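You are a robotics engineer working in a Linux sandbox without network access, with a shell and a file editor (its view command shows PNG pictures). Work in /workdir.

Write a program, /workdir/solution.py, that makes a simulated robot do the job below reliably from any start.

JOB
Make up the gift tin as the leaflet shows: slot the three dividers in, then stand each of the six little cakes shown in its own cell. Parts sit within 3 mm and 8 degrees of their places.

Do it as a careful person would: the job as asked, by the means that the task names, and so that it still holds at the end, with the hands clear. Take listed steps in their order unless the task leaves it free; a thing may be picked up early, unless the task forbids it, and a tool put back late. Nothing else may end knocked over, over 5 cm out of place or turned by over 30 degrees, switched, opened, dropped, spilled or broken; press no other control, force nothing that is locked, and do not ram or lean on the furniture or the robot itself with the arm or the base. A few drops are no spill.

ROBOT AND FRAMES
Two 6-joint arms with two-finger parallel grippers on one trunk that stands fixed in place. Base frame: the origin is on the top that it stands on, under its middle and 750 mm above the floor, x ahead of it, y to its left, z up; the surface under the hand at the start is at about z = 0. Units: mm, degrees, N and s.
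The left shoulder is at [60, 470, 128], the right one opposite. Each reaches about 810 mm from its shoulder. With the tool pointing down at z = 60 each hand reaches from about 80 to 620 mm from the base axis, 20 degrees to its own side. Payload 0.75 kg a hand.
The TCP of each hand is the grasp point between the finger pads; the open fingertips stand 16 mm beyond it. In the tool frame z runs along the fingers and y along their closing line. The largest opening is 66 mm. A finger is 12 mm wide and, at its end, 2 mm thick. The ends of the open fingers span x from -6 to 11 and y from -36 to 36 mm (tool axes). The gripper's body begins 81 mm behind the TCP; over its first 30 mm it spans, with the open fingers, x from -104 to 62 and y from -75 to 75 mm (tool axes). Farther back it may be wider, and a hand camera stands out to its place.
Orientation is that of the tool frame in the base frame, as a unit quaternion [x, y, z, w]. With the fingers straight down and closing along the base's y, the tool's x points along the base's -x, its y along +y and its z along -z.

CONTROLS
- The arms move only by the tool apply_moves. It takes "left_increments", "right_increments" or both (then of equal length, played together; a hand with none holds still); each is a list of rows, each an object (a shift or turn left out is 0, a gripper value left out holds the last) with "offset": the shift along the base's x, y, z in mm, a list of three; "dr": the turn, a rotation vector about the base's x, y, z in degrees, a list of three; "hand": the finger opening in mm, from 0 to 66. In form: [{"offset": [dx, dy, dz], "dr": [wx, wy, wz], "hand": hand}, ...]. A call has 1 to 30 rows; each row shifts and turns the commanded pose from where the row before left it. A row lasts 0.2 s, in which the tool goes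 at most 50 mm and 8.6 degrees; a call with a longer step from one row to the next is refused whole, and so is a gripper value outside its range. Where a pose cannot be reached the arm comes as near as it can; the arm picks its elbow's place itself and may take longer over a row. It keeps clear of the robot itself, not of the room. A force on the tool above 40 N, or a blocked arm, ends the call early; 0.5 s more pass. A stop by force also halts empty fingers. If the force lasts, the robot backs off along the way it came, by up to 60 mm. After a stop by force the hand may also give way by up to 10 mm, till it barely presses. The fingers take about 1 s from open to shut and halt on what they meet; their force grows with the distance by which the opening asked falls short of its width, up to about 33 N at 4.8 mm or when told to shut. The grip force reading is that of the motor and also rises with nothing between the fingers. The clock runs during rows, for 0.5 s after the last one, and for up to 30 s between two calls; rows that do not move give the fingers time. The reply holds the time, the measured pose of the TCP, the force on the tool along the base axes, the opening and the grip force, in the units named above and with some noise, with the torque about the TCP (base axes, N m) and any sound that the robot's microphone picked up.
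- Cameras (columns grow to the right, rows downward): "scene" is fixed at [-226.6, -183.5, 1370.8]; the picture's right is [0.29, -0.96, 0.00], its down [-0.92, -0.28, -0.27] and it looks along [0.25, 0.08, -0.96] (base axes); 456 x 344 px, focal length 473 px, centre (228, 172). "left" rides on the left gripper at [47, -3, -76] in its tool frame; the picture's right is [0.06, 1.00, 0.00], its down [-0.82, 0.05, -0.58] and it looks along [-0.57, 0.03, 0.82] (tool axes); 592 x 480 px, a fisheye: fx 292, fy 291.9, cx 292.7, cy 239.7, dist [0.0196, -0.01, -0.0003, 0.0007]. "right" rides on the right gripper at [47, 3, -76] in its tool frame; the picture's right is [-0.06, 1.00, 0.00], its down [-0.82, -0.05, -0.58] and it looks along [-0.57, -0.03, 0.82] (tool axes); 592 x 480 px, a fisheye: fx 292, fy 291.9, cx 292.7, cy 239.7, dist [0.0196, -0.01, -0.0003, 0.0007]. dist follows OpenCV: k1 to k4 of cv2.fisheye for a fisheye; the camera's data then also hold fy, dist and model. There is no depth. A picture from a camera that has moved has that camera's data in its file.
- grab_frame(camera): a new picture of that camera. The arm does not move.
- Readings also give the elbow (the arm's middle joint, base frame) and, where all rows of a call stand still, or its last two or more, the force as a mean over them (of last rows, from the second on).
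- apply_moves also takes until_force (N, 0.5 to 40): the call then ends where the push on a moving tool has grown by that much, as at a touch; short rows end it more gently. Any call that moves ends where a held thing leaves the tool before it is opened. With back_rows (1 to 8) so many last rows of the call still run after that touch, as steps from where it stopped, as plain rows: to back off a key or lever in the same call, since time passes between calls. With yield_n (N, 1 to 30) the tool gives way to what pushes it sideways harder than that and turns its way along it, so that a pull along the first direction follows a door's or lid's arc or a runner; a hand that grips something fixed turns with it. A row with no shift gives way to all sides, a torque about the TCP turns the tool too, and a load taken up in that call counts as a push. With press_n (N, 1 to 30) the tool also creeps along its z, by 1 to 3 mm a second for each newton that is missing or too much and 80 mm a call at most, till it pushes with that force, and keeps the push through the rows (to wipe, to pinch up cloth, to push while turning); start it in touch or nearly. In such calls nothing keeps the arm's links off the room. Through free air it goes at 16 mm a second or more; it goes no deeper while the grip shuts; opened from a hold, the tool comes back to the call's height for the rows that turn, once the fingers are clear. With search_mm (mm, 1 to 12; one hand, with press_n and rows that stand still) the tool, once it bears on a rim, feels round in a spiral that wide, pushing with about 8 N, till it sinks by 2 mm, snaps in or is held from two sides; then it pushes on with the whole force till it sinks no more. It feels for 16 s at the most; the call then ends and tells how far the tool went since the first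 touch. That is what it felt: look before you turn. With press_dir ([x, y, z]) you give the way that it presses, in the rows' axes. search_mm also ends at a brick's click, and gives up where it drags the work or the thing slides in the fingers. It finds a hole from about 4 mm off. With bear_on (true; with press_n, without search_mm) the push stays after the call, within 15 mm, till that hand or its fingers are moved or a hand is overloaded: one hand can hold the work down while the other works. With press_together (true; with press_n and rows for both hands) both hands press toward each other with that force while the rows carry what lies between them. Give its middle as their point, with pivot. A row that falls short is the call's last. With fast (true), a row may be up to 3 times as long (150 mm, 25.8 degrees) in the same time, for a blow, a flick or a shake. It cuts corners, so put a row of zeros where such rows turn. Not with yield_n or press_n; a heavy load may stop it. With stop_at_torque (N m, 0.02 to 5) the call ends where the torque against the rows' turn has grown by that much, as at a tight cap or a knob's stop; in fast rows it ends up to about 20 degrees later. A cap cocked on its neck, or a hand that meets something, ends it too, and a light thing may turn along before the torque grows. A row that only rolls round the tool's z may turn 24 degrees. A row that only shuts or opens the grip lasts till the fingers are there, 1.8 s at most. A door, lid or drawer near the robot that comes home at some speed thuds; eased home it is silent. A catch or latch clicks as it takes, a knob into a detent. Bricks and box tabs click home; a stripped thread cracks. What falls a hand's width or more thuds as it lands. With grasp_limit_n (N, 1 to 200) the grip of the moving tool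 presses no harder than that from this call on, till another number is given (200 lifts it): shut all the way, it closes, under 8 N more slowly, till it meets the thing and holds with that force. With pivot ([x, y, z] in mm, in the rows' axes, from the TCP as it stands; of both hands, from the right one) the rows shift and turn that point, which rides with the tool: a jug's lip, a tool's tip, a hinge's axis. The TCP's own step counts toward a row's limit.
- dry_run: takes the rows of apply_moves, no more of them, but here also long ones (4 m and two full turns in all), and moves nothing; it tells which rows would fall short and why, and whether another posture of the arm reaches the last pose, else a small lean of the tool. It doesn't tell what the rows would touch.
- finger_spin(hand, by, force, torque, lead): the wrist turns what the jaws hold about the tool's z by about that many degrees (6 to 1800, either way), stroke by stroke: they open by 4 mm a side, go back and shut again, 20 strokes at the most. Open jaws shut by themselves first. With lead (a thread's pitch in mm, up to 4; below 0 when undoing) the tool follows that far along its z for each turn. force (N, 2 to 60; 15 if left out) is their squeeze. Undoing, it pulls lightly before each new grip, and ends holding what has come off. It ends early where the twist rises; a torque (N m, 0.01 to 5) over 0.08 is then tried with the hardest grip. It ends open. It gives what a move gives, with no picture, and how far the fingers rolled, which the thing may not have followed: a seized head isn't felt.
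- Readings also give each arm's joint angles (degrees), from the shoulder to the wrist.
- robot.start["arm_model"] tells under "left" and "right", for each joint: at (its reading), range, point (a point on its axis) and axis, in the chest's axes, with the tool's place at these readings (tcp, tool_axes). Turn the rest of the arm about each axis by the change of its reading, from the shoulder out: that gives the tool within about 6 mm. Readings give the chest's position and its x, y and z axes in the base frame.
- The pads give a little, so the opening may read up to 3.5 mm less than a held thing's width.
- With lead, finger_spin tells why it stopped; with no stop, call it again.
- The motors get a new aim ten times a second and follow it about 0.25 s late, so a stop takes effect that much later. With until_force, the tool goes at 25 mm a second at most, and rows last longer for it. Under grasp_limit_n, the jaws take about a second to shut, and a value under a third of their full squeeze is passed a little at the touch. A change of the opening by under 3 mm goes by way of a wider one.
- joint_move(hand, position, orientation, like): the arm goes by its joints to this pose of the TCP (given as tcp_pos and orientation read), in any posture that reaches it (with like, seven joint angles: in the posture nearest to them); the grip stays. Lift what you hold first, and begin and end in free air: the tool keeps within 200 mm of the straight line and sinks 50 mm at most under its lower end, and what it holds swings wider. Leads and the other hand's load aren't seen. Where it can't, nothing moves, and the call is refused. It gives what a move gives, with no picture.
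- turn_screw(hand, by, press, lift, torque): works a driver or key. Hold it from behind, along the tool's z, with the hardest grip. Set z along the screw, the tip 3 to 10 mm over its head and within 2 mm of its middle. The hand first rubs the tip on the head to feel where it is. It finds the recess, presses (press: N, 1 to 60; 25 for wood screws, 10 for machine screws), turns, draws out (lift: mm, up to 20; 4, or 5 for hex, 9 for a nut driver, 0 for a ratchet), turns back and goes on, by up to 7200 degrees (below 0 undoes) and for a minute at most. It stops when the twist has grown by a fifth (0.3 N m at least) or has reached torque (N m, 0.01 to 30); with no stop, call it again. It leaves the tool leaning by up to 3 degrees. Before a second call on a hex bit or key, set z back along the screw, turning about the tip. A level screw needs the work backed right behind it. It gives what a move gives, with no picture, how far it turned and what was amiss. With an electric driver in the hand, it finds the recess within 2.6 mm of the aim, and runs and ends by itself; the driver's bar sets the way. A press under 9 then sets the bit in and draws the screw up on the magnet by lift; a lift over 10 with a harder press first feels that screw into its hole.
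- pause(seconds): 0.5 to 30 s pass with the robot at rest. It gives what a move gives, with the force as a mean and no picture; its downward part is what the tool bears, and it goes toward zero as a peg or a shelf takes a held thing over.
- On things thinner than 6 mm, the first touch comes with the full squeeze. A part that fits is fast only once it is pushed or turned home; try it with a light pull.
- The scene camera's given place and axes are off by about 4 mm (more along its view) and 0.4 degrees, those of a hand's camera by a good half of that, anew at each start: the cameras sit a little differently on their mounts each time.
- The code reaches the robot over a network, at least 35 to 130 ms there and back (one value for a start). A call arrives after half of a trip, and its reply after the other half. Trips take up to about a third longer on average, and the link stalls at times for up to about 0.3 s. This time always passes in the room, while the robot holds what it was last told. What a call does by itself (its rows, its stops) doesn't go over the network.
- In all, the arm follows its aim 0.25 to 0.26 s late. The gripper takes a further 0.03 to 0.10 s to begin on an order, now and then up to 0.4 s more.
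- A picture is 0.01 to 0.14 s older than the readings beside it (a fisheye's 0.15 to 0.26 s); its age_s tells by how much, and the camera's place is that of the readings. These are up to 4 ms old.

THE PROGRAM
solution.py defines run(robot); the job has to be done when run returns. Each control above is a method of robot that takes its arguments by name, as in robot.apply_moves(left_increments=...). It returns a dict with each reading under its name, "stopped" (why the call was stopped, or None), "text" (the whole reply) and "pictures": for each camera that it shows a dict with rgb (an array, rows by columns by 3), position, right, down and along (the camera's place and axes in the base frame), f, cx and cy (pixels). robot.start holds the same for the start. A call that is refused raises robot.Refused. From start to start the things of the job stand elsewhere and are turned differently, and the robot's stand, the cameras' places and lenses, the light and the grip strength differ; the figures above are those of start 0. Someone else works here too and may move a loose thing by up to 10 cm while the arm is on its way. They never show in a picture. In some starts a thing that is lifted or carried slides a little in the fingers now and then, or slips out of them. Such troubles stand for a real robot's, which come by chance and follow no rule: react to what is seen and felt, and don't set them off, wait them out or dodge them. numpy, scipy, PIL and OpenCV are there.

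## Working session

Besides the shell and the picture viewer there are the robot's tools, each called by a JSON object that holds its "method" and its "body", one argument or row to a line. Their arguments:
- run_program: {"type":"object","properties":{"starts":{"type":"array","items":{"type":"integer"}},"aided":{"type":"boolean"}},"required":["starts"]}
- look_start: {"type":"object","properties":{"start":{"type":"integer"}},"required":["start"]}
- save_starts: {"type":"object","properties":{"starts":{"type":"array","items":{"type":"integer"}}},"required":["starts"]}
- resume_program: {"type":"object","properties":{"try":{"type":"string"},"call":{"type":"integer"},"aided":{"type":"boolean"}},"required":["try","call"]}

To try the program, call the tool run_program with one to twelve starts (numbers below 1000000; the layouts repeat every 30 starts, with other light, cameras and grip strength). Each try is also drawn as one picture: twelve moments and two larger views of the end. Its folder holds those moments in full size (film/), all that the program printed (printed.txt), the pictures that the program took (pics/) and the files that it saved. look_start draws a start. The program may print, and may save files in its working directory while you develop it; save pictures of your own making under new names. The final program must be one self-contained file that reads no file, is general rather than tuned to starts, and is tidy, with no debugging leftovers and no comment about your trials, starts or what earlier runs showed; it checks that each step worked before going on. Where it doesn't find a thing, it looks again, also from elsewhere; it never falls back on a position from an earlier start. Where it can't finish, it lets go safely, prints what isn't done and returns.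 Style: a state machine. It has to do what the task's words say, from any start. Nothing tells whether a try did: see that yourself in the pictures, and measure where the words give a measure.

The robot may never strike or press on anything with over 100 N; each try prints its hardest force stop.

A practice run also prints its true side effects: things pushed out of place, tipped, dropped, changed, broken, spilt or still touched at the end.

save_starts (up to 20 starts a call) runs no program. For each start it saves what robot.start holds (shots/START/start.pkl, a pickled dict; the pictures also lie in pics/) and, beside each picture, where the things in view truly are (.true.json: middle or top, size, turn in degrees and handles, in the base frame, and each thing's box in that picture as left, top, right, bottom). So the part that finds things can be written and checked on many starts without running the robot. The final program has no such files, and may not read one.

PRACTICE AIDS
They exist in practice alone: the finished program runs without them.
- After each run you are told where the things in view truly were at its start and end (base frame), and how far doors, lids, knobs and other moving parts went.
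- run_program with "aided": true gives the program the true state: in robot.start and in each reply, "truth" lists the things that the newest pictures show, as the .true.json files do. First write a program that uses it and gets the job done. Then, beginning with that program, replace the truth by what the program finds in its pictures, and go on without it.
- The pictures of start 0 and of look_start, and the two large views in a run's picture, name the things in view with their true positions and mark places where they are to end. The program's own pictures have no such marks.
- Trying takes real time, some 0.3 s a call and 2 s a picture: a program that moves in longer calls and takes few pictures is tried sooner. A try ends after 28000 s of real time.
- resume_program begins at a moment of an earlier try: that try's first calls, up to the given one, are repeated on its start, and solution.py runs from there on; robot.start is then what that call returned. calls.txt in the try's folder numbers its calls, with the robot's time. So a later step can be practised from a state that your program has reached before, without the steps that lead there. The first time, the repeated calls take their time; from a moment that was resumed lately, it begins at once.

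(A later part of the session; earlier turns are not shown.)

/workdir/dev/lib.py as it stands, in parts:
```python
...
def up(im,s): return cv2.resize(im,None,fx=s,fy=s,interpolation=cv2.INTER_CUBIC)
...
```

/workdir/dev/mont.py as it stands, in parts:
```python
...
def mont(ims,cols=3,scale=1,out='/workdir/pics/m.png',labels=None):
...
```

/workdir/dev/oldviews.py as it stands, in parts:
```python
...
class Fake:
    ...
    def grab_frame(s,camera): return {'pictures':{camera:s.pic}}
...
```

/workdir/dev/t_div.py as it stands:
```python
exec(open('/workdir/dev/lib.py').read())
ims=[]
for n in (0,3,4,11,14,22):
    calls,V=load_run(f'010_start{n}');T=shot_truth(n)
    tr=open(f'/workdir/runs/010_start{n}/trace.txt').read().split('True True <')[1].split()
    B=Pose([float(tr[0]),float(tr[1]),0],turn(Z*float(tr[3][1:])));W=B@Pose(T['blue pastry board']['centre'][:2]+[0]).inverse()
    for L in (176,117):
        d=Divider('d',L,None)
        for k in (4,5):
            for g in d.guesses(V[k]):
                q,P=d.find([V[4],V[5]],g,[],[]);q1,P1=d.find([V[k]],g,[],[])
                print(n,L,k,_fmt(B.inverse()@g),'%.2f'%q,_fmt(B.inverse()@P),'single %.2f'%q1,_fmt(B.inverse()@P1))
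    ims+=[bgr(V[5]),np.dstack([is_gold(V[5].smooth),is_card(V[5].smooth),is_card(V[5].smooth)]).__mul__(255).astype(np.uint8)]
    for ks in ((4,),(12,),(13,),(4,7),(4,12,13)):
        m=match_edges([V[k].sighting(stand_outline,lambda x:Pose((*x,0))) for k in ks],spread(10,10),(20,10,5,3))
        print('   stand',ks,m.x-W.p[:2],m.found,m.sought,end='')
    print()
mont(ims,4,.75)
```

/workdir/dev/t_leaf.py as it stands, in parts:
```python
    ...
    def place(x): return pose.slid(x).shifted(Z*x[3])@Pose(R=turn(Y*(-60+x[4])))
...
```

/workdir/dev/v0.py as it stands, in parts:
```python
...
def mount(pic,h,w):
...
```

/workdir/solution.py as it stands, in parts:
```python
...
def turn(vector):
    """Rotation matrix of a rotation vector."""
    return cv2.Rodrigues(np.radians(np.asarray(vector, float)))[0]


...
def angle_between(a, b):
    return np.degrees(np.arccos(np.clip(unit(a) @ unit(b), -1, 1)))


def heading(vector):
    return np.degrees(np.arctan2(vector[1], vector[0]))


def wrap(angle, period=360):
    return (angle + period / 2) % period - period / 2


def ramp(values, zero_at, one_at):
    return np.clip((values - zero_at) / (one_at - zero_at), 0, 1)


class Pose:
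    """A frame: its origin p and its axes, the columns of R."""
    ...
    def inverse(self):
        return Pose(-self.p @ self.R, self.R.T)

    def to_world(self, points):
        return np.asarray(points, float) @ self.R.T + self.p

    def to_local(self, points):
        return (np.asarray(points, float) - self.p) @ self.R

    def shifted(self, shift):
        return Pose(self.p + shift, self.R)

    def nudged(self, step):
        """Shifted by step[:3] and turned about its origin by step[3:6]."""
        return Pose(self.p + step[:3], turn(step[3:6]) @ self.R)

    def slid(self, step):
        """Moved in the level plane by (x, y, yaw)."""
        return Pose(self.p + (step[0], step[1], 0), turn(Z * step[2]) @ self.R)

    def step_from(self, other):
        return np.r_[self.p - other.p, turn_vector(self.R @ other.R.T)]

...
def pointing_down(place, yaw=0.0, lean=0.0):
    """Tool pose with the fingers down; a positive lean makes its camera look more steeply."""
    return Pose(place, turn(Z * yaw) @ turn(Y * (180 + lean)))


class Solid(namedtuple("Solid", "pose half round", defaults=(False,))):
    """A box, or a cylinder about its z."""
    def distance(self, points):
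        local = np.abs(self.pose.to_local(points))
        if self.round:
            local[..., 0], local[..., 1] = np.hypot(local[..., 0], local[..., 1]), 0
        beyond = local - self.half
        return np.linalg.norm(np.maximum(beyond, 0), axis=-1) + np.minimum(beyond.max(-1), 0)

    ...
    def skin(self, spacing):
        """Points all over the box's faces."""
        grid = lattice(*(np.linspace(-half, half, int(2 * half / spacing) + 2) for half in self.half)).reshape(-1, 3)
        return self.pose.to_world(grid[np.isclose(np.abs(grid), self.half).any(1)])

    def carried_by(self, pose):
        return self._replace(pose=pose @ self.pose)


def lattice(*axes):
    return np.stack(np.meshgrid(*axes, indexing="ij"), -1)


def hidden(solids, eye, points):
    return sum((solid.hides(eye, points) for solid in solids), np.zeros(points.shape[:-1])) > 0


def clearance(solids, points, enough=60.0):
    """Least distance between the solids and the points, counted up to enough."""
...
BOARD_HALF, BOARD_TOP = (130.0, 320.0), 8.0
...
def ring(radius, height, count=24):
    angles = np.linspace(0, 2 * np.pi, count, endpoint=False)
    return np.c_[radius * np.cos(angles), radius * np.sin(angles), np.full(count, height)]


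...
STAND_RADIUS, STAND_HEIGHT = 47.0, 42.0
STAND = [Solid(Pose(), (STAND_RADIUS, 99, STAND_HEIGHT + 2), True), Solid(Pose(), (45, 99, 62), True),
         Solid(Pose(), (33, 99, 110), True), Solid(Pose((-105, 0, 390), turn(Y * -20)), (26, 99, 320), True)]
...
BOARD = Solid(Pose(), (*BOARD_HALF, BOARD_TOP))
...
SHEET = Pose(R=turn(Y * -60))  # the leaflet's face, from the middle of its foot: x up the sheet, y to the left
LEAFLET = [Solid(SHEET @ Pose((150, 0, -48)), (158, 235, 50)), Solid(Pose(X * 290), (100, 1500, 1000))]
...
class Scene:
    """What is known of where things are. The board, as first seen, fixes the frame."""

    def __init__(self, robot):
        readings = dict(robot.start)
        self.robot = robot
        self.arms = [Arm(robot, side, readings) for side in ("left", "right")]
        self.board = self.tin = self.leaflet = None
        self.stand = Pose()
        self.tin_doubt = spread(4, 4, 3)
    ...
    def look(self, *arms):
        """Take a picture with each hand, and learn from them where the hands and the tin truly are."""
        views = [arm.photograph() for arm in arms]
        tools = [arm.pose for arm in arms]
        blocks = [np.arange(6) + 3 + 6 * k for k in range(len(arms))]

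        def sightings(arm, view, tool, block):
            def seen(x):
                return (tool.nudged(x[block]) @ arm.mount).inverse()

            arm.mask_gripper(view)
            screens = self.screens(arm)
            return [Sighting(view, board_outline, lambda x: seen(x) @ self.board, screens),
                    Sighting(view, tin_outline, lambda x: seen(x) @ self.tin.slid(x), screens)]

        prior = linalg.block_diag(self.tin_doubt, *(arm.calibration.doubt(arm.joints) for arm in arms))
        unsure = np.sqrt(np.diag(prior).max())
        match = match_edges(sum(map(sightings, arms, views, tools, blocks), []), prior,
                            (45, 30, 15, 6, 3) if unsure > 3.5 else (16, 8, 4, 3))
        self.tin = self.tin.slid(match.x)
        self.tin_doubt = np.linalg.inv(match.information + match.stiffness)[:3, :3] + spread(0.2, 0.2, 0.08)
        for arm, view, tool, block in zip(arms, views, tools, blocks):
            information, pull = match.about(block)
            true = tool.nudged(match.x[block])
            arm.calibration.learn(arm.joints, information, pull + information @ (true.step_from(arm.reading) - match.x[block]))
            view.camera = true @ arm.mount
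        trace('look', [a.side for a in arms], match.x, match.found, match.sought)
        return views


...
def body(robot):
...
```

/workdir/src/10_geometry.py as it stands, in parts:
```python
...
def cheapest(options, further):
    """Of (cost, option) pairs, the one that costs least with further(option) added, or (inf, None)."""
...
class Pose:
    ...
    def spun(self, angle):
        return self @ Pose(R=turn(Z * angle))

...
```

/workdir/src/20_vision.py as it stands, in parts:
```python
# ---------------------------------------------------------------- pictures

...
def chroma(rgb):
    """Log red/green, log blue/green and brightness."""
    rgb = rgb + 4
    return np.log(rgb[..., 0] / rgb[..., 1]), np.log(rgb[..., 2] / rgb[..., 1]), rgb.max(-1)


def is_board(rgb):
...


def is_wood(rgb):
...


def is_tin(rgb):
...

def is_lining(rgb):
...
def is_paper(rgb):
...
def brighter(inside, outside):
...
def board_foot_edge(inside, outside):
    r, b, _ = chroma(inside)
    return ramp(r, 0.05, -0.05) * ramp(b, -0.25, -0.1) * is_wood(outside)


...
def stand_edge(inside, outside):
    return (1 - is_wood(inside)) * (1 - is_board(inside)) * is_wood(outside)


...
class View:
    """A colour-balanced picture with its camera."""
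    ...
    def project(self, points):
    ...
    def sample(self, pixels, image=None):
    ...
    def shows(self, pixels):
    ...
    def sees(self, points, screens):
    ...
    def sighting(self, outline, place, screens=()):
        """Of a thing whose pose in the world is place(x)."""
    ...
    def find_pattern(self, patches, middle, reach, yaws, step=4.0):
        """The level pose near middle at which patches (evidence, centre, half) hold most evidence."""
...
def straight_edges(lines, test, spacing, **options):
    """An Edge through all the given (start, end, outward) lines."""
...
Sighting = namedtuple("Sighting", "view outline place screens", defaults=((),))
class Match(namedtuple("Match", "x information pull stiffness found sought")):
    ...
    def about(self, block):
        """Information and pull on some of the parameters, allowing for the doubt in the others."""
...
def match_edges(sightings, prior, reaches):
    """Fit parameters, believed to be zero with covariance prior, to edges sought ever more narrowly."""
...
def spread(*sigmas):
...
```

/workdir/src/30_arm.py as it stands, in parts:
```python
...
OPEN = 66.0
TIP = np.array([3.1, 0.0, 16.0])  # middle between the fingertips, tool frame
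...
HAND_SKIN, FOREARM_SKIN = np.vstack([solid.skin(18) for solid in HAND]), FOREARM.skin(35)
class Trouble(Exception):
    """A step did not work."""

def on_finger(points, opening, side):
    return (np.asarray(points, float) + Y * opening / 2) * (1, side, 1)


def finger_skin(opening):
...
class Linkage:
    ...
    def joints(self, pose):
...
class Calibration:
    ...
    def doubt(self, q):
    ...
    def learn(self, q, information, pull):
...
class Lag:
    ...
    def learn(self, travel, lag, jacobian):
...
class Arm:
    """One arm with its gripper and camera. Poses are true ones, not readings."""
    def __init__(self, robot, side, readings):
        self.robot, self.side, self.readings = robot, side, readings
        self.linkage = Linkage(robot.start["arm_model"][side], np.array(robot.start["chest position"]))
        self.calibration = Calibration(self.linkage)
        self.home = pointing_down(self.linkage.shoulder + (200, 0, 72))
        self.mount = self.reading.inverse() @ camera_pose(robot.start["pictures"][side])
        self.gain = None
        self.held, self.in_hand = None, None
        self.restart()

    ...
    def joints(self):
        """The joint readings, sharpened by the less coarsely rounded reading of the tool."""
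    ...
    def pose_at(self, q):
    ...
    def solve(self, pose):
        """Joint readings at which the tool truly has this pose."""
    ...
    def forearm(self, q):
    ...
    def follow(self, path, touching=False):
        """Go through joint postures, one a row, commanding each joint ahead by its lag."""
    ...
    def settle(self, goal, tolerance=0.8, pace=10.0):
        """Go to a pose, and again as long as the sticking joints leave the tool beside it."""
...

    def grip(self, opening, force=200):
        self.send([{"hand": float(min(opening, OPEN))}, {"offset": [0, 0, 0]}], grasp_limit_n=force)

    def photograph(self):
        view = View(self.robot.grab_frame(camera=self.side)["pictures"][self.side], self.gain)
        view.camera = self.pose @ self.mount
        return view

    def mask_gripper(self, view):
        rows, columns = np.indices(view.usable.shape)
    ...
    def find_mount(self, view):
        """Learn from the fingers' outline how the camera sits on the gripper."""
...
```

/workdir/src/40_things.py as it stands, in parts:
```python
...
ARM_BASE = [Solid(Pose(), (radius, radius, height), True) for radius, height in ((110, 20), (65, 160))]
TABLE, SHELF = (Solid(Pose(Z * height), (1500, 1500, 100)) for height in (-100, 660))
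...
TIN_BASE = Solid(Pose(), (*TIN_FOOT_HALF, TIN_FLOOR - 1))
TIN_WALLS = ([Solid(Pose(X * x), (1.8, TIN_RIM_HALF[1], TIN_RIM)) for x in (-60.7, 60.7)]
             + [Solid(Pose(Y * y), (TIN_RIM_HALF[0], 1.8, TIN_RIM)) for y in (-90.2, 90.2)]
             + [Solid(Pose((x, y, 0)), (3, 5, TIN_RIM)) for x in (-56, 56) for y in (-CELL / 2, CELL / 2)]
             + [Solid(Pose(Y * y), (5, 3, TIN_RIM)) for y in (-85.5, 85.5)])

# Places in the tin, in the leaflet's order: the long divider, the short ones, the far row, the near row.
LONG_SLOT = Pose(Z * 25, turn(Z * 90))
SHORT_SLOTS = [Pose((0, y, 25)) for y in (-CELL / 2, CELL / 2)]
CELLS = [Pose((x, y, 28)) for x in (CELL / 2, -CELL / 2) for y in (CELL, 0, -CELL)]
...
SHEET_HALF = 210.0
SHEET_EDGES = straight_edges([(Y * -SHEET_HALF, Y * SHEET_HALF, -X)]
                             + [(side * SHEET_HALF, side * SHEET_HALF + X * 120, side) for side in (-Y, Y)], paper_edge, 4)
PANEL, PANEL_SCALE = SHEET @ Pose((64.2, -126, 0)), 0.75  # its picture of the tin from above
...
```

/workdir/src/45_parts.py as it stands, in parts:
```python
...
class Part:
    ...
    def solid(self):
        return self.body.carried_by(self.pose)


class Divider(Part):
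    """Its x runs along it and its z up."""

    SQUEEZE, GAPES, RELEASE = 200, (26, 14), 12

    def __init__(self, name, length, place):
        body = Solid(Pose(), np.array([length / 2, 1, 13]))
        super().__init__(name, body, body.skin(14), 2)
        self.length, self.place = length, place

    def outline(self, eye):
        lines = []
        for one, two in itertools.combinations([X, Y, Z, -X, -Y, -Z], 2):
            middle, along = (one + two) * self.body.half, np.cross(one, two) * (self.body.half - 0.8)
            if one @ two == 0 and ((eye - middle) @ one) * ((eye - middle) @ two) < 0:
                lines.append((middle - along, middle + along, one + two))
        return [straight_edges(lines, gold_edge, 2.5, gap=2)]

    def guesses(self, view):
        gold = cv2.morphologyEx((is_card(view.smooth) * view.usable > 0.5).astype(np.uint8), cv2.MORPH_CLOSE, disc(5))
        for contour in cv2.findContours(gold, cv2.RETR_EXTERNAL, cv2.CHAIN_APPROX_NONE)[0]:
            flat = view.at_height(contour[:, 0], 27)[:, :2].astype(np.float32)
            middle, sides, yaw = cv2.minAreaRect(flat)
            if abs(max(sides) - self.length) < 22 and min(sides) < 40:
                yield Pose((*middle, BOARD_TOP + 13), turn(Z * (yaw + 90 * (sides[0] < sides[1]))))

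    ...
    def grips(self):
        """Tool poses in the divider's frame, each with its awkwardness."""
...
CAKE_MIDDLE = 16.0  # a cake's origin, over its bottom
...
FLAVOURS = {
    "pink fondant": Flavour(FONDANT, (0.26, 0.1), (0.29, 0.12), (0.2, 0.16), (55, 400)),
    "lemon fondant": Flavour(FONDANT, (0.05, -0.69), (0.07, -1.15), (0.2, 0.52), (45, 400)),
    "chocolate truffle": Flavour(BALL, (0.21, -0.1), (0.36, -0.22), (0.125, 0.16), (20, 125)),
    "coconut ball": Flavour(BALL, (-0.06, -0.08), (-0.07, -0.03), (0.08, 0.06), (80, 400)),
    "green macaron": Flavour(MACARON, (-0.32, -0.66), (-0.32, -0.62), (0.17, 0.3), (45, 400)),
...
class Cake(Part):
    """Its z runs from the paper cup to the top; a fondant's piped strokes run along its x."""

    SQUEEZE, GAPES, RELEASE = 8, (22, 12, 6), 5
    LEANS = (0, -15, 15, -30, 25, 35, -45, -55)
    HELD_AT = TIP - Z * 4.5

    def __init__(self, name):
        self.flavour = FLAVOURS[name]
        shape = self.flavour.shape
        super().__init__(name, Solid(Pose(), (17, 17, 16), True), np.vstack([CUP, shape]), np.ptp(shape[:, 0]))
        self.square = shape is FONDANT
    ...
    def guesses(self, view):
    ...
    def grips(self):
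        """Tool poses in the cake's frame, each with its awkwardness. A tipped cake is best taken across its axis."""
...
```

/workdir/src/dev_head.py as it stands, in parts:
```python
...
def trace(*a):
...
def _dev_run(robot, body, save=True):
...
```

View /workdir/pics/m.png

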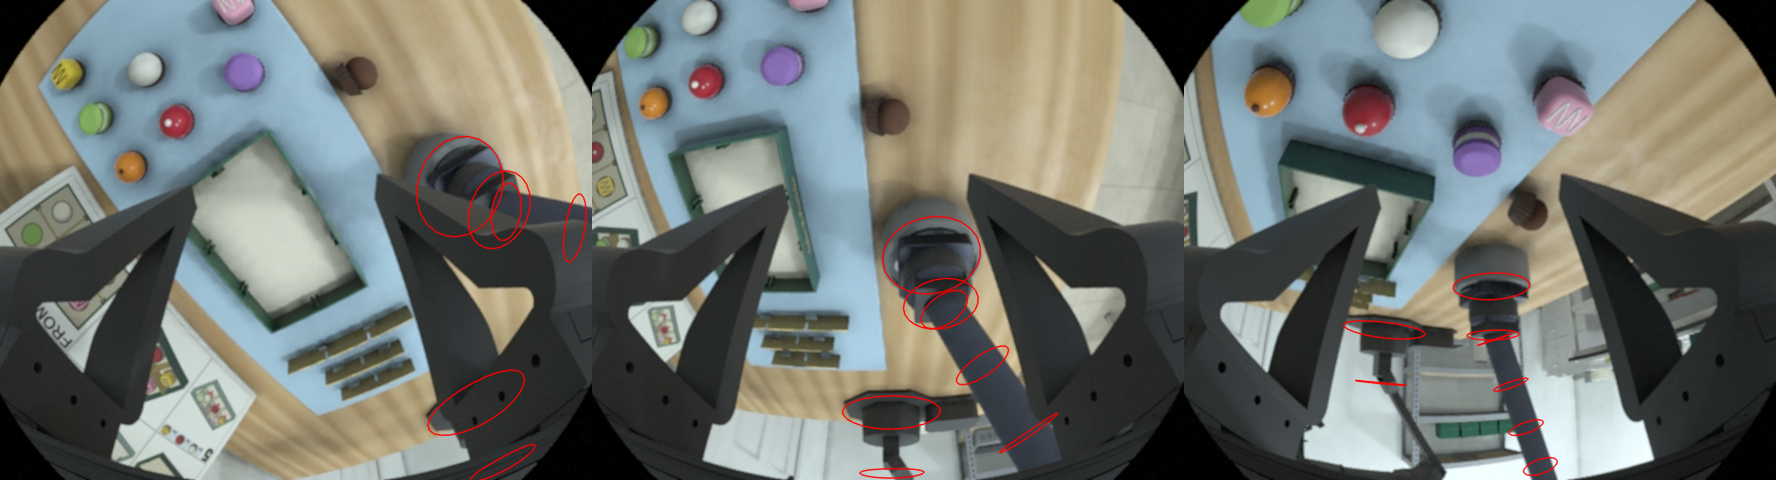

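```bash
cd /workdir && python - <<'EOF'
s=open('src/20_vision.py').read()
s=s.replace('''    return (1 - is_wood(inside)) * (1 - is_board(inside)) * is_wood(outside)
''','''    r, b, _ = chroma(inside)
    return ramp(r, -0.18, -0.12) * ramp(b, -0.17, -0.1) * brighter(inside, outside)
''')
open('src/20_vision.py','w').write(s)
s=open('dev/t_div.py').read()
s=s.replace("for L in (176,117):","for L in ():").replace("((4,),(12,),(13,),(4,7),(4,12,13))","((4,13),(12,13),(4,12),(4,12,13))").replace("mont(ims,4,.75)","")
exec(s)
s=open('src/45_parts.py').read()
s=s.replace('''        lines = []
        for one, two in itertools.combinations([X, Y, Z, -X, -Y, -Z], 2):
            middle, along = (one + two) * self.body.half, np.cross(one, two) * (self.body.half - 0.8)
            if one @ two == 0 and ((eye - middle) @ one) * ((eye - middle) @ two) < 0:
                lines.append((middle - along, middle + along, one + two))
        return [straight_edges(lines, gold_edge, 2.5, gap=2)]
''','''        edges = []
        for one, two in itertools.combinations([X, Y, Z, -X, -Y, -Z], 2):
            middle, along = (one + two) * self.body.half, np.cross(one, two) * (self.body.half - 0.8)
            if one @ two == 0 and ((eye - middle) @ one) * ((eye - middle) @ two) < 0:
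                line = middle - along, middle + along, one + two
                edges.append(straight_edges([line], gold_edge, 3 if along[0] else 1.2, gap=2))
        return edges
''')
s=s.replace('''            if abs(max(sides) - self.length) < 22 and min(sides) < 40:
''','''            whole = view.shows(contour + ring(3, 0, 8)[:, :2]).all()
            if whole and abs(max(sides) - self.length) < 22 and min(sides) < 40:
''')
open('src/45_parts.py','w').write(s)

s=open('src/30_arm.py').read()
s=s.replace('''        self.held, self.in_hand = None, None
''','''        self.last_view = None
        self.held = self.grip = None  # the part in the fingers, and the tool's pose in that part's frame
''')
s=s.replace("    def grip(self, opening, force=200):","    def set_fingers(self, opening, force=200):")
s=s.replace('''        view.camera = self.pose @ self.mount
        return view
''','''        view.camera = self.pose @ self.mount
        self.last_view = view
        return view
''')
open('src/30_arm.py','w').write(s)
EOF
cat > src/50_scene.py <<'EOF'
# ---------------------------------------------------------------- the scene

class Scene:
    """What is known of where things are. The board, as first seen, fixes the frame."""

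    def __init__(self, robot):
        readings = dict(robot.start)
        self.robot = robot
        self.arms = [Arm(robot, side, readings) for side in ("left", "right")]
        self.board = self.tin = self.leaflet = None
        self.tin_doubt = spread(4, 4, 3)
        self.stand = Pose()
        self.dividers = [Divider("long divider", 176, LONG_SLOT)] + [Divider("short divider", 117, slot) for slot in SHORT_SLOTS]
        self.cakes = [Cake(name) for name in FLAVOURS]
        self.clips = {}

    def other(self, arm):
        return self.arms[arm is self.arms[0]]

    def arms_by_nearness(self, place):
        return sorted(self.arms, key=lambda arm: math.dist(arm.linkage.shoulder, place))

    def furniture(self):
        """The stand, the arms' bases, and the leaflet or, till it is found, all the room that it may take."""
        leaflets = [self.leaflet] if self.leaflet else [self.board @ Pose((BOARD_HALF[0], y, 0)) for y in (-400, 0, 400)]
        groups = [(STAND, self.stand)] + [(LEAFLET, pose) for pose in leaflets]
        groups += [(ARM_BASE, Pose(arm.linkage.shoulder * (1, 1, 0))) for arm in self.arms]
        return [solid.carried_by(pose) for solids, pose in groups for solid in solids]

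    def parts(self, but=None):
        return [part for part in self.dividers + self.cakes if part.pose and part is not but]

    def screens(self, but=None):
        """All that stands up from the table, the board or the tin's floor."""
        return self.furniture() + [wall.carried_by(self.tin) for wall in TIN_WALLS] + [part.solid for part in self.parts(but)]

    def solids(self, but=None):
        return [TABLE, SHELF, BOARD.carried_by(self.board), TIN_BASE.carried_by(self.tin), *self.clips.values()] + self.screens(but)

    def overview(self):
        return View(self.robot.grab_frame(camera="scene")["pictures"]["scene"])

    def find_board(self, view):
        _, board = view.find_pattern([(is_board(view.smooth) - is_wood(view.smooth), (0, 0), BOARD_HALF)],
                                     (270, 0, BOARD_TOP), 300, range(-45, 46, 3), 8)
        match = match_edges([view.sighting(board_outline, board.slid)], spread(15, 15, 3), (12, 6, 3))
        if match.share > 0.3:
            self.board = board.slid(match.x)
        return match.share > 0.3

    def find_tin(self, view):
        rgb = view.smooth
        green = is_tin(rgb) * ramp(chroma(rgb)[0], -0.12, -0.2)
        score, tin = view.find_pattern([(is_lining(rgb) * ramp(rgb.max(-1), 100, 130) - 4 * green, (0, 0), (50, 80)),
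                                        (5 * green - is_board(rgb) - is_wood(rgb), (0, 0), (64, 93))],
                                       self.board.p + Z * 22, 130, range(-90, 90, 5), 3)
        if score > 0.9:
            self.tin, self.tin_doubt = tin, spread(4, 4, 3)
        return score > 0.9

    def find_stand(self, views):
        match = match_edges([view.sighting(stand_outline, lambda x: Pose((*x, 0))) for view in views], spread(8, 8), (20, 10, 5, 3))
        self.stand = Pose((*match.x, 0))
        trace('stand', match.x, match.found, match.sought)

    def find_leaflet(self, views):
        paper = is_paper(views[-1].smooth) - is_wood(views[-1].smooth) - is_board(views[-1].smooth)
        score, foot = views[-1].find_pattern([(paper, (12, 0), (8, SHEET_HALF)), (-paper, (-8, 0), (8, SHEET_HALF))],
                                             self.board.to_world(X * 170), 220, range(-20, 21, 2))
        match = match_edges([view.sighting(lambda eye: [SHEET_EDGES], lambda x: foot.slid(x) @ SHEET) for view in views],
                            spread(10, 20, 3), (30, 20, 10, 5, 3))
        trace('leaflet', score, foot, match.x, match.found, match.sought)
        if score > 1.2 and match.share > 0.6:
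            self.leaflet = foot.slid(match.x)

    def read_panel(self, view):
        """The cakes that the leaflet shows in the six cells, or None if they can't be told."""
        shown = []
        for cell in CELLS:
            spots = (np.vstack([ring(radius, 0) for radius in (5, 8, 11)]) + cell.p * (1, 1, 0)) * PANEL_SCALE
            pixels = view.project((self.leaflet @ PANEL).to_world(spots))
            colours = view.sample(pixels)
            colour = chroma(np.median(colours[colours.sum(1) >= np.median(colours.sum(1))], 0))[:2]
            off, cake = min(((math.dist(colour, cake.flavour.printed), cake) for cake in self.cakes), key=first)
            trace('  panel', cake.name, off)
            if off > 0.22 or cake in shown or not view.shows(pixels).all():
                return None
            shown.append(cake)
        return shown

    def look(self, *arms):
        """Take a picture with each hand, and learn from them where the hands and the tin truly are."""
        views = [arm.photograph() for arm in arms]
        tools = [arm.pose for arm in arms]
        blocks = [np.arange(6) + 3 + 6 * k for k in range(len(arms))]
        for arm in self.arms:
            if arm.held:
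                arm.held.pose = arm.pose @ arm.grip.inverse()
        screens = self.furniture() + [part.solid for part in self.parts()]

        def sightings(arm, view, tool, block):
            def seen(x):
                return (tool.nudged(x[block]) @ arm.mount).inverse()

            arm.mask_gripper(view)
            view.screens = self.other(arm).solids()
            return [Sighting(view, board_outline, lambda x: seen(x) @ self.board, screens),
                    Sighting(view, tin_outline, lambda x: seen(x) @ self.tin.slid(x), screens)]

        prior = linalg.block_diag(self.tin_doubt, *(arm.calibration.doubt(arm.joints) for arm in arms))
        unsure = np.sqrt(np.diag(prior).max())
        match = match_edges(sum(map(sightings, arms, views, tools, blocks), []), prior,
                            (45, 30, 15, 6, 3) if unsure > 3.5 else (16, 8, 4, 3))
        trace('look', ''.join(a.side[0] for a in arms), match.x, match.found, match.sought)
        if match.found[1::2].sum() < 0.2 * match.sought[1::2].sum() - 10:
            raise TinMoved("the tin is not where it was")
        self.move_tin(self.tin.slid(match.x))
        self.tin_doubt = np.linalg.inv(match.information + match.stiffness)[:3, :3] + spread(0.2, 0.2, 0.08)
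        for arm, view, tool, block in zip(arms, views, tools, blocks):
            information, pull = match.about(block)
            true = tool.nudged(match.x[block])
            arm.calibration.learn(arm.joints, information, pull + information @ (true.step_from(arm.reading) - match.x[block]))
            view.camera = true @ arm.mount
        return views

    def move_tin(self, pose):
        for part in self.parts():
            if part.placed:
                part.pose = pose @ self.tin.inverse() @ part.pose
        self.tin = pose

    def locate(self, part, views):
        """Find a part in the views, where it was or else anywhere. It is lost if it should be seen and isn't."""
        screens = self.screens(part)

        def showing(pose):
            return [view for view in views if math.dist(view.camera.p, pose.p) < 420
                    and view.sees(pose.to_world(part.points), screens).mean() > 0.6]

        def fitted(pose):
            return part.find(showing(pose), pose, screens, self.solids(part))

        if part.pose and not showing(part.pose):
            return
        fits = [fitted(part.pose) if part.pose else (0, None)]
        taken = [other.pose for other in self.parts(part)]
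        for guess in (guess for view in views if fits[0][0] < 1.15 for guess in part.guesses(view)):
            if all(math.dist(guess.p, pose.p) > 15 for pose in taken) and math.dist(guess.p, self.board.p) < 500 and showing(guess):
                fits.append(fitted(guess))
                taken.append(guess)
        quality, pose = max(fits, key=first)
        if part.pose or pose: trace(' locate', part.name, part.pose, '->', pose, float(quality))
        part.pose = pose if quality > 1 else None

    def track(self, part, views, held=False):
        """Follow a part through a small move; tells whether it was found."""
        quality, pose = part.track(views, part.pose, self.screens(part), [] if held else self.solids(part))
        trace(' track', part.name, pose, pose.step_from(part.pose), quality)
        if quality > 1:
            part.pose = pose
        return quality > 1


EOF
cat > src/60_moves.py <<'EOF'
# ---------------------------------------------------------------- planning moves

# grip is the tool's pose in the part's frame; goal is the part's pose, in the tin's frame if in_tin.
Plan = namedtuple("Plan", "arm grip opening goal in_tin")

HOVER = 32.0  # how far back along the fingers the hand stops before and after a grip


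def hovering(tool, distance=HOVER):
    return tool @ Pose(-Z * distance)


class Planner:
    """Chooses routes, viewpoints and grips that keep the arms clear of the scene."""

    def __init__(self, scene):
        self.scene = scene

    @staticmethod
    def room(arm, q, opening, solids):
        """The least gap around the hand, less an allowance for its less well known parts."""
        tool, tips = arm.pose_at(q), finger_skin(opening)
        if arm.held:
            tips = np.vstack([tips, arm.grip.to_local(arm.held.points)])
        return min(clearance(solids, tool.to_world(tips)), clearance(solids, tool.to_world(HAND_SKIN)) - 4,
                   clearance(solids, arm.forearm(q).to_world(FOREARM_SKIN)) - 15)

    def obstacles(self, arm):
        return self.scene.solids(arm.held) + self.scene.other(arm).solids()

    def route(self, arm, goal):
        """Postures that lead to a tool pose, with more room the farther they are from its ends; None if there are none."""
        solids, here = self.obstacles(arm), arm.pose
        start, end = arm.joints, arm.solve(goal)
        ends = [(pose.p, self.room(arm, q, arm.opening, solids)) for pose, q in ((here, start), (goal, end))]

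        def raised(pose, height):
            return np.clip(arm.solve(pose.shifted(Z * max(height - pose.p[2], 0))), *arm.linkage.limits.T)

        def between(a, b):
            length = math.dist(arm.linkage.tool(a).p, arm.linkage.tool(b).p)
            return list(np.linspace(a, b, int(max(length / 28, np.abs(b - a).max() / 7)) + 2)[1:])

        def free(q):
            needed = min(20, *(room + 0.2 * math.dist(place, arm.pose_at(q).p) for place, room in ends))
            return self.room(arm, q, arm.opening, solids) > needed - 2

        home = [arm.solve(arm.home)]
        for height, detour in ((0, []), (90, []), (170, []), (120, home)):
            corners = [start, raised(here, height), *detour, raised(goal, height), end]
            path = sum((between(a, b) for a, b in zip(corners, corners[1:]) if b is end or np.abs(b - a).max() > 0.1), [])
            if all(map(free, path)):
                return path
        return None

    def travel(self, arm, goal):
        path = self.route(arm, goal)
        if path is None:
            raise Trouble(f"no free way for the {arm.side} arm")
        arm.follow(path)

    def park(self, arm):
        if np.linalg.norm(arm.home.step_from(arm.pose)) > 30:
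            self.travel(arm, arm.home)

    def aim(self, arm, points, distance, dislike, but=None):
        """Bring a hand's camera to where it sees the points; dislike rates the direction from them to it."""
        middle = points.mean(0)
        solids = self.obstacles(arm)
        screens = self.scene.screens(but) + self.scene.other(arm).solids()
        here, options = arm.joints, []
        for yaw, lean, off_axis, farther in itertools.product(range(0, 360, 15), (25, 10, -5, -20, -35, -50), (8, 22), (1, 1.3)):
            axes = pointing_down(middle, yaw, lean).R
            back = -axes @ turn(Y * -off_axis)[:, 2]
            tool = Pose(middle + back * distance * farther - axes @ arm.mount.p, axes)
            q = arm.linkage.joints(tool)
            if arm.linkage.margin(q) > 4:
                framed = arm.last_view.shows(arm.last_view.pixels((tool @ arm.mount).to_local(points)))
                options.append((dislike(back) + 10 * (1 - framed.mean()) + 2 * farther + np.abs(q - here).max() / 200, tool))

        def hindrance(tool):
            if self.room(arm, arm.solve(tool), arm.opening, solids) < 25:
                return math.inf
            return 10 * hidden(screens, (tool @ arm.mount).p, points).mean()

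        cost, tool = cheapest(options, hindrance)
        path = tool and self.route(arm, tool)
        trace(' aim', arm.side, middle, float(cost), tool, bool(path))
        if path:
            arm.follow(path)
        return bool(path)

    def choose(self, part, goals):
        """The easiest Plan that takes the part to one of goals(arm, grip): (cost, pose, in_tin) each."""
        solids, known = self.scene.solids(part), {}

        def strain(arm, tool, opening):
            key = arm.side, opening, *np.round(tool.p / 2), *np.round(30 * tool.R.ravel())
            if key not in known:
                postures = [arm.solve(pose) for pose in (tool, hovering(tool), tool.shifted(Z * 40))]
                margin = min(map(arm.linkage.margin, postures))
                room = min(self.room(arm, q, opening, solids) for q in postures) if margin > 0 else 0
                roll = np.abs(postures[0][[3, 5]]).sum()
                known[key] = 8 / room + 2 * ramp(margin, 15, 0) + roll / 200 if room > 0.5 else math.inf
            return known[key]

        best = math.inf, None
        for (awkward, grip), arm in itertools.product(sorted(part.grips(), key=first), self.scene.arms):
            if awkward < best[0]:
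                taking, opening = cheapest([(0.7 * k, part.width + gape) for k, gape in enumerate(part.GAPES)],
                                           lambda opening: strain(arm, part.pose @ grip, opening))
                if awkward + taking < best[0]:
                    putting, goal = cheapest(goals(arm, grip), lambda goal: strain(
                        arm, (self.scene.tin if goal[1] else Pose()) @ goal[0] @ grip, part.width + part.RELEASE))
                    if awkward + taking + putting < best[0]:
                        best = awkward + taking + putting, Plan(arm, grip, opening, *goal)
        trace(' choose', part.name, float(best[0]), len(known))
        return best[1]

    def into(self, part, place):
        return self.choose(part, lambda arm, grip: [(0, (place.spun(angle), True)) for angle in part.spins])

    def free_spots(self, cake):
        """A few roomy spots on the board or the table, well off the board's edge, each with its cost."""
        scene, spots = self.scene, []
        things = scene.screens(cake) + list(scene.clips.values())
        for x, y in itertools.product(range(-260, 101, 20), range(-300, 301, 20)):
            inside = min(BOARD_HALF[0] - abs(x), BOARD_HALF[1] - abs(y))
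            spot = scene.board.to_world((x, y, BOARD_TOP * (inside > 0)))
            room = clearance(things, spot[None] + Z * CAKE_MIDDLE, 80)
            if abs(inside) >= 30 and room > 38 and TIN_BASE.carried_by(scene.tin).distance(spot) > 0 and spot[0] > 30:
                spots.append((100 / room + 0.5 * (inside < 0) + math.dist(spot, cake.pose.p) / 300, spot))
        chosen = []
        for cost, spot in sorted(spots, key=first):
            if all(math.dist(spot, other) > 70 for _, other in chosen):
                chosen.append((cost, spot))
        return chosen[:5]

    def aside(self, cake):
        """A plan that stands a cake on a free spot, or else lays it there with its top toward the arm."""
        spots = self.free_spots(cake)

        def goals(arm, grip):
            for lean in cake.LEANS:
                level = Pose(R=pointing_down((0, 0, 0), 0, lean).R @ grip.R.T)
                if level.tilt < 22 or abs(level.tilt - cake.pose.tilt) < 8:
                    height = -level.to_world(cake.points)[:, 2].min()
                    for (cost, spot), yaw in itertools.product(spots, range(0, 360, 30)):
                        goal = Pose(spot + Z * height, turn(Z * yaw) @ level.R)
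                        askew = abs(wrap(heading(goal.R[:, 2]) - heading(arm.linkage.shoulder - spot)))
                        yield cost + (level.tilt / 6 if level.tilt < 22 else 14 + askew / 20), (goal, False)

        return self.choose(cake, goals)


EOF
cat > src/70_job.py <<'EOF'
# ---------------------------------------------------------------- the job

class State(Enum):
    PREPARE = auto()
    SURVEY = auto()
    READ_LEAFLET = auto()
    NEXT_PART = auto()
    FIND = auto()
    PLAN = auto()
    PICK = auto()
    CARRY = auto()
    SLOT_IN = auto()
    SET_DOWN = auto()
    RELEASE = auto()
    FINAL_CHECK = auto()
    RECOVER = auto()
    FIND_TIN = auto()
    GIVE_UP = auto()
    FINISH = auto()
    DONE = auto()


def from_slant(angle):
    """Rates the direction to a camera by how far it is from so many degrees off the vertical."""
    return lambda back: abs(angle_between(back, Z) - angle) / 10


def from_direction(direction):
    return lambda back: angle_between(back, np.array(direction, float)) / 15


class Job:
    """The state machine. Each state is the method of its name and returns the next state."""

    GOOD_FIT = 2.0

    def __init__(self, robot):
        self.robot = robot
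        self.scene = Scene(robot)
        self.planner = Planner(self.scene)
        self.order = list(self.scene.dividers)
        self.part = self.plan_ = None
        self.setbacks = Counter()

    def run(self):
        state = State.PREPARE
        while state is not State.DONE:
            trace('STATE', state.name, self.part and self.part.name)
            try:
                state = getattr(self, state.name.lower())()
            except (Trouble, self.robot.Refused) as trouble:
                print(f"{state.name.lower()}: {trouble}")
                trace('TROUBLE', trouble)
                state = self.after(state, trouble)
        undone = [part.name for part in self.order if not part.placed] + ["the cakes"] * (len(self.order) == 3)
        print("Not done: " + ", ".join(undone) if undone else "The gift tin is made up.")

    def after(self, state, trouble):
        self.setbacks[self.part] += 1
        if state in (State.GIVE_UP, State.FINISH):
            return State.DONE
        if self.setbacks[self.part] > 5:
            return State.GIVE_UP
        if self.part is None:
            return State.PREPARE
        return State.FIND_TIN if isinstance(trouble, TinMoved) else State.RECOVER

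    # ---- getting to know the table

    def prepare(self):
        for arm in self.scene.arms:
            arm.line(arm.home, 40)
            if not arm.find_mount(arm.photograph()):
                raise Trouble(f"the {arm.side} camera does not see its fingers")
            arm.mask_gripper(arm.last_view)
        return State.SURVEY

    def survey(self):
        scene = self.scene
        overview = scene.overview()
        if not (scene.find_board(overview) and scene.find_tin(overview)):
            raise Trouble("the board and the tin are not in sight")
        trace('BOARD', scene.board)
        views = []
        for arm in scene.arms:
            side = np.sign(arm.home.p[1])
            self.planner.travel(arm, pointing_down(scene.board.to_world((0, side * 200, 200)), -side * 70, 15))
            views += scene.look(arm)
            arm.gain = views[-1].gain
            self.planner.travel(arm, pointing_down(scene.board.to_world((0, side * 120, 190)), -side * 80))
            views += scene.look(arm)
            if self.planner.aim(arm, ring(STAND_RADIUS + 10, 20, 12), 280, from_direction((1, side, 1.5))):
                views += scene.look(arm)
            self.planner.park(arm)
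        scene.find_stand(views)
        for part in scene.dividers + scene.cakes:
            scene.locate(part, views)
        return State.READ_LEAFLET

    def read_leaflet(self):
        scene, views = self.scene, []
        for y in (40, -100, 180):
            foot = scene.board.to_world(np.linspace((170, y - 260, 0), (170, y + 260, 0), 15))
            views += self.look_at(foot, 260, from_direction((-1, 0, 1)))
            scene.find_leaflet(views)
            if scene.leaflet:
                panel = (scene.leaflet @ PANEL).to_world([cell.p * (1, 1, 0) for cell in CELLS])
                views += self.look_at(panel, 200, from_direction((-1, 0, 0.7)))
                cakes = scene.read_panel(views[-1])
                if cakes:
                    for cake, cell in zip(cakes, CELLS):
                        cake.place = cell
                    self.order += cakes
                    return State.NEXT_PART
        raise Trouble("the leaflet can't be read")

    def look_at(self, points, distance, dislike, but=None):
        """A picture by the nearer hand if it can get there, else by the other one, as a list."""
        for arm in self.scene.arms_by_nearness(points.mean(0)):
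            self.planner.park(self.scene.other(arm))
            if self.planner.aim(arm, points, distance, dislike, but):
                return self.scene.look(arm)
        return []

    # ---- one part after the other

    def next_part(self):
        self.part = next((part for part in self.order if not part.placed), None)
        return State.FIND if self.part else State.FINAL_CHECK

    def find(self):
        """Look closely at the part; if it isn't there, search the table outward from where it was."""
        scene, part = self.scene, self.part
        last_seen = part.pose.p if part.pose else np.mean([other.pose.p for other in scene.parts() if type(other) is type(part)]
                                                          + [scene.board.p], 0)
        spots = scene.board.to_world(lattice((-300, -150, 20), range(-340, 341, 170), [20]).reshape(-1, 3))
        spots = sorted((spot for spot in spots if spot[0] > -60), key=lambda spot: math.dist(spot, last_seen))
        for spot in [last_seen] + spots:
            if part.pose and self.inspect(part):
                return State.PLAN
            views = self.look_at(spot + ring(110, 0, 12), 270, from_slant(10), part)
            for other in scene.dividers + scene.cakes:
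                if not other.placed:
                    scene.locate(other, views)
        raise Trouble(f"the {part.name} is nowhere to be seen")

    def inspect(self, part):
        """Measure a part, and the loose things near it, in two close pictures from different sides."""
        views = []

        def dislike(back):
            alike = sum(ramp(angle_between(back, view.camera.p - part.pose.p), 45, 0) for view in views)
            if isinstance(part, Divider):
                return 6 * alike + from_slant(35)(back) + 3 * abs(back @ part.pose.R[:, 0])
            return 6 * alike + from_slant(25)(back)

        for _ in range(2):
            views += self.look_at(part.pose.to_world(part.body.skin(40)), part.NEAR, dislike, part)
        for other in [part] + [cake for cake in self.scene.cakes if not cake.placed and cake is not part]:
            self.scene.locate(other, views)
        return bool(views and part.pose)

    def plan(self):
        scene, part = self.scene, self.part
        misfit = part.misfit(scene.tin @ part.place)
        trace('MISFIT', part.name, misfit, (scene.tin @ part.place).inverse() @ part.pose)
        if misfit < self.GOOD_FIT:
            part.placed = True
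            return State.NEXT_PART
        if isinstance(part, Divider):
            scene.clips.setdefault(part, Solid(part.pose.shifted(-Z * part.pose.p[2]), (part.length / 2, 7, 16)))
            self.plan_ = self.planner.into(part, part.place)
            if not self.plan_ and part is scene.dividers[1]:
                self.plan_ = self.planner.into(part, scene.dividers[2].place)  # the other arm takes it on from there
        else:
            self.plan_ = part.pose.tilt < 5 and self.planner.into(part, part.place) or self.planner.aside(part)
        if not self.plan_:
            raise Trouble(f"there is no way to take the {part.name}")
        self.setbacks[part] += 0.5
        if self.setbacks[part] > 5:
            return State.GIVE_UP
        trace('PLAN', self.plan_.arm.side, part.pose @ self.plan_.grip, self.plan_.opening, self.goal @ self.plan_.grip, self.goal)
        return State.PICK

    @property
    def goal(self):
        return self.scene.tin @ self.plan_.goal if self.plan_.in_tin else self.plan_.goal

    def pick(self):
        scene, part, (arm, grip, opening, *_) = self.scene, self.part, self.plan_
        self.planner.park(scene.other(arm))
        arm.set_fingers(opening)
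        self.planner.travel(arm, hovering(part.pose @ grip, HOVER + 15))
        planned = part.pose.p
        for _ in range(3):
            arm.settle(hovering(part.pose @ grip), 1.5)
            if not scene.track(part, scene.look(arm)) or math.dist(part.pose.p, planned) > 8:
                raise Trouble(f"the {part.name} is no longer where it was")
            if math.dist(hovering(part.pose @ grip).p, arm.pose.p) < 3:
                break
        arm.settle(part.pose @ grip, 1.2, 6)
        arm.set_fingers(0, part.SQUEEZE)
        trace('GRIP', arm.opening, arm.readings[arm.side + '_grip_force'], (part.pose @ grip).step_from(arm.pose))
        if not part.fills(arm.opening):
            raise Trouble(f"the fingers missed the {part.name}")
        offset = arm.pose.to_local(part.pose.p)
        arm.held, arm.grip = part, Pose((offset[0], grip.inverse().p[1], offset[2]), grip.R.T).inverse()
        return State.CARRY

    def check_hold(self):
        arm = self.plan_.arm
        if not self.part.fills(arm.opening):
            raise Trouble(f"the {self.part.name} slipped out of the fingers")

    def carry(self):
        arm, part = self.plan_.arm, self.part
        low = arm.pose.to_world(arm.grip.to_local(part.points))[:, 2].min()
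        arm.line(arm.pose.shifted(Z * max(50 - low, 0)), 8)
        self.check_hold()
        self.planner.travel(arm, Pose((*self.goal.p[:2], 70), self.goal.R) @ arm.grip)
        self.check_hold()
        return State.SLOT_IN if isinstance(part, Divider) else State.SET_DOWN

    def watch(self, pose):
        """Have the free hand watch the held part at this pose from the side. Returns the arms that see it."""
        arm, part = self.plan_.arm, self.part
        other = self.scene.other(arm)
        part.pose = arm.pose @ arm.grip.inverse()
        across = arm.pose.R[:, 1 if isinstance(part, Divider) else 0]
        watching = self.planner.aim(other, pose.to_world(part.body.skin(40)), part.NEAR + 30,
                                    lambda back: from_slant(50)(back) + 5 * (1 - abs(back @ across)), part)
        return (arm, other) if watching else (arm,)

    def measure_hold(self, arms):
        """See how the part sits in the fingers now."""
        arm = arms[0]
        views = self.scene.look(*arms)
        self.part.pose = arm.pose @ arm.grip.inverse()
        self.check_hold()
        if not self.scene.track(self.part, views, held=True):
            raise Trouble(f"the {self.part.name} is not seen in the fingers")
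        arm.grip = self.part.pose.inverse() @ arm.pose

    def align(self, arms, offset, tolerance):
        """Bring the held part to its goal, moved by offset, by sight."""
        arm = arms[0]
        for attempt in range(5):
            arm.settle(self.goal @ offset @ arm.grip)
            self.measure_hold(arms)
            trace('ALIGN', self.part.misfit(self.goal @ offset), Pose().step_from(self.part.pose.inverse() @ self.goal @ offset))
            if self.part.misfit(self.goal @ offset) < tolerance + 0.2 * attempt:
                return
        raise Trouble(f"the {self.part.name} could not be lined up")

    def slot_in(self):
        """Dip one end into the tin, ease it against the wall there, then lower the other end and push home."""
        arm, part = self.plan_.arm, self.part

        def stage(along, height, dip):
            return Pose((along, 0, height), turn(Y * math.degrees(dip / part.length)))

        arms = self.watch(self.goal @ stage(0, 33, 0))
        self.measure_hold(arms)
        self.align(arms, stage(-1.5, 33, 7), 1.3)
        for step in (stage(-1.5, 24, 7), stage(1, 24, 7), stage(1, 15, 0)):
            arm.line(self.goal @ step @ arm.grip, 2, touching=True)
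            trace(' stage', Pose().step_from((arm.pose @ arm.grip.inverse()).inverse() @ self.goal @ step))
        self.scene.tin_doubt += spread(1, 1, 0.5)
        self.measure_hold(arms)
        trace('DIPPED', part.misfit(self.goal @ stage(0, 15, 0)), Pose().step_from(part.pose.inverse() @ self.goal))
        if part.misfit(self.goal @ stage(0, 15, 0)) > 5:
            raise Trouble(f"the {part.name} caught on the tin")
        arm.line(self.goal @ stage(0, -2, 0) @ arm.grip, 3, touching=True)
        trace('SEATED', Pose().step_from((arm.pose @ arm.grip.inverse()).inverse() @ self.goal))
        return State.RELEASE

    def set_down(self):
        arm = self.plan_.arm
        if self.plan_.in_tin:
            arms = self.watch(self.goal.shifted(Z * 40))
            self.measure_hold(arms)
            arm.settle(self.goal.shifted(Z * 32) @ arm.grip, 1.5)
            self.align(arms, Pose(Z * 6), 1.2)
        else:
            self.scene.look(arm)
            arm.settle(self.goal.shifted(Z * 6) @ arm.grip, 2)
        arm.line(self.goal.shifted(-Z) @ arm.grip, 2, touching=True)
        trace('SEATED', Pose().step_from((arm.pose @ arm.grip.inverse()).inverse() @ self.goal))
        return State.RELEASE

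    def release(self):
        arm, part = self.plan_.arm, self.part
        arm.set_fingers(part.width + part.RELEASE + 12 * (not self.plan_.in_tin))
        arm.held = None
        part.pose = self.goal
        self.withdraw(arm)
        return State.FIND

    def withdraw(self, arm):
        """Back an empty hand out along its fingers, and open it once it is clear."""
        height = arm.pose.to_world(TIP)[2]
        if height < 55:
            arm.line(hovering(arm.pose).shifted(Z * max(55 - hovering(arm.pose).to_world(TIP)[2], 0)), 6)
        arm.set_fingers(OPEN)
        self.scene.tin_doubt += spread(1, 1, 0.5)

    def final_check(self):
        return State.FINISH

    def recover(self):
        for arm in self.scene.arms:
            if arm.held and arm.held.fills(arm.opening):
                return State.CARRY
            if arm.held:
                arm.held.pose = Pose((*arm.pose.p[:2], 25))
            elif arm.pose.to_world(TIP)[2] < 55:
                arm.set_fingers(arm.opening + 6)
            arm.held = None
            self.withdraw(arm)
        return State.FIND

    def find_tin(self):
        return State.GIVE_UP

    def give_up(self):
        return State.FINISH

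    def finish(self):
        for arm in self.scene.arms:
            self.planner.park(arm)
        return State.DONE


def run(robot):
    Job(robot).run()
EOF
python - <<'EOF'
s=open('/workdir/src/30_arm.py').read()
s=s.replace('''def on_finger(''','''class TinMoved(Trouble):
    pass


def on_finger(''')
open('/workdir/src/30_arm.py','w').write(s)
s=open('/workdir/src/45_parts.py').read()
s=s.replace("    SQUEEZE, GAPES, RELEASE = 200, (26, 14), 12","    SQUEEZE, GAPES, RELEASE, NEAR = 200, (26, 14), 12, 190")
s=s.replace("    SQUEEZE, GAPES, RELEASE = 8, (22, 12, 6), 5","    SQUEEZE, GAPES, RELEASE, NEAR = 8, (22, 12, 6), 5, 170")
s=s.replace('''        return self.body.carried_by(self.pose)
''','''        return self.body.carried_by(self.pose)

    def fills(self, opening):
        """Whether shut fingers that are this far apart have the part between them."""
        return 0.7 * self.width - 0.9 < opening < self.width + 8
''')
open('/workdir/src/45_parts.py','w').write(s)
EOF
cat > src/dev_main.py <<'EOF'
_run = run
def run(robot): _dev_run(robot, _run)
EOF
cat > dev/build.sh <<'EOF'
cd /workdir; cat src/[1-9]*.py src/dev_head.py src/dev_main.py > solution.py; python -c "import solution"
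EOF
sh dev/build.sh
```

```text
   stand (4, 13) [ 10.03 -11.41] [ 2 14] [28 28]   stand (12, 13) [10.23 -7.06] [14 15] [14 28]   stand (4, 12) [14.16 -9.72] [ 2 13] [28 14]   stand (4, 12, 13) [10.43 -7.21] [ 0 14 14] [28 14 28]
   stand (4, 13) [11.27 -8.99] [ 3 14] [14 28]   stand (12, 13) [11.07  4.03] [ 5 15] [14 28]   stand (4, 12) [11.93 -8.32] [ 2 13] [14 14]   stand (4, 12, 13) [11.19 -7.89] [ 2 14 14] [14 14 28]
   stand (4, 13) [10.72 -2.94] [ 0 17] [14 28]   stand (12, 13) [10.7 -6.4] [14 15] [14 28]   stand (4, 12) [12.16 -7.3 ] [ 3 14] [14 14]   stand (4, 12, 13) [10.83 -6.55] [ 1 14 15] [14 14 28]
   stand (4, 13) [ 1.13 11.85] [ 0 17] [ 0 28]   stand (12, 13) [2.46 8.64] [10 12] [14 28]   stand (4, 12) [2.55 8.36] [0 9] [ 0 14]   stand (4, 12, 13) [2.46 8.64] [ 0 10 12] [ 0 14 28]
   stand (4, 13) [10.38 -4.25] [ 0 19] [21 28]   stand (12, 13) [10.61  3.48] [ 4 16] [14 28]   stand (4, 12) [-4.31 12.95] [3 9] [28 14]   stand (4, 12, 13) [4.71 6.63] [ 0  6 14] [28 14 28]
   stand (4, 13) [ 0.58 10.68] [ 1 18] [14 28]   stand (12, 13) [ 0.52 10.76] [ 8 18] [14 28]   stand (4, 12) [0.55 9.86] [1 8] [14 14]   stand (4, 12, 13) [ 0.6 10.5] [ 2  8 17] [14 14 28]
```

{"method": "run_program", "body": {
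  "starts": [2],
  "aided": true
}}

```text
start 2: the program ran to its end; ended at 630 s after 262 calls; force stops 0; side effects: none; picture: runs/011_start2/film.png
truly, at the start (base frame, mm): long divider middle [290.0, 170.0, 21.0], turned -180.0 degrees; short divider middle [290.0, 220.0, 21.0], turned -180.0 degrees; short divider middle [290.0, 270.0, 21.0], turned -180.0 degrees; pink fondant cake middle [92.0, -85.0, 16.0], turned 102.0 degrees; chocolate truffle middle [304.0, -183.0, 25.0], turned 12.0 degrees; green macaron middle [193.0, -3.0, 23.0], turned 158.0 degrees; lemon fondant cake middle [362.0, -272.0, 24.0], turned 90.0 degrees; raspberry dome middle [274.0, -124.0, 24.0], turned -92.0 degrees; coconut ball middle [395.0, -26.0, 25.0], turned -5.0 degrees; apricot dome middle [362.0, -140.0, 24.0], turned 72.0 degrees; purple macaron middle [218.0, -140.0, 23.0], turned 90.0 degrees; gift tin middle [290.0, 5.0, 22.0], turned -90.0 degrees; blue pastry board middle [290.0, 5.0, 9.0], turned -90.0 degrees; gift tin leaflet middle [570.0, -23.0, 133.0], turned -92.0 degrees
truly, at the end (base frame, mm): long divider middle [291.0, 3.0, 25.0], turned 90.0 degrees; short divider middle [291.0, -27.0, 25.0], turned -180.0 degrees; short divider middle [290.0, 270.0, 21.0], turned -180.0 degrees; pink fondant cake middle [92.0, -85.0, 16.0], turned 102.0 degrees; chocolate truffle middle [304.0, -183.0, 25.0], turned 12.0 degrees; green macaron middle [193.0, -3.0, 23.0], turned 158.0 degrees; lemon fondant cake middle [362.0, -272.0, 24.0], turned 90.0 degrees; raspberry dome middle [274.0, -124.0, 24.0], turned -92.0 degrees; coconut ball middle [395.0, -26.0, 25.0], turned -5.0 degrees; purple macaron middle [218.0,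 -140.0, 23.0], turned 90.0 degrees; apricot dome middle [362.0, -140.0, 24.0], turned 72.0 degrees
find: the right arm stopped: stopped in row 15 (right hand): the arm was blocked (upper arm on something outside); the commanded pose is now the measured one
find: the right arm stopped: stopped in row 15 (right hand): the arm was blocked (upper arm on something outside); the commanded pose is now the measured one
find: the right arm stopped: stopped in row 15 (right hand): the arm was blocked (upper arm on something outside); the commanded pose is now the measured one
find: the right arm stopped: stopped in row 15 (right hand): the arm was blocked (upper arm on something outside); the commanded pose is now the measured one
find: the right arm stopped: stopped in row 15 (right hand): the arm was blocked (upper arm on something outside); the commanded pose is now the measured one
find: the right arm stopped: stopped in row 15 (right hand): the arm was blocked (upper arm on something outside); the commanded pose is now the measured one
Not done: short divider, pink fondant, chocolate truffle, green macaron, lemon fondant, raspberry dome, coconut ball
```

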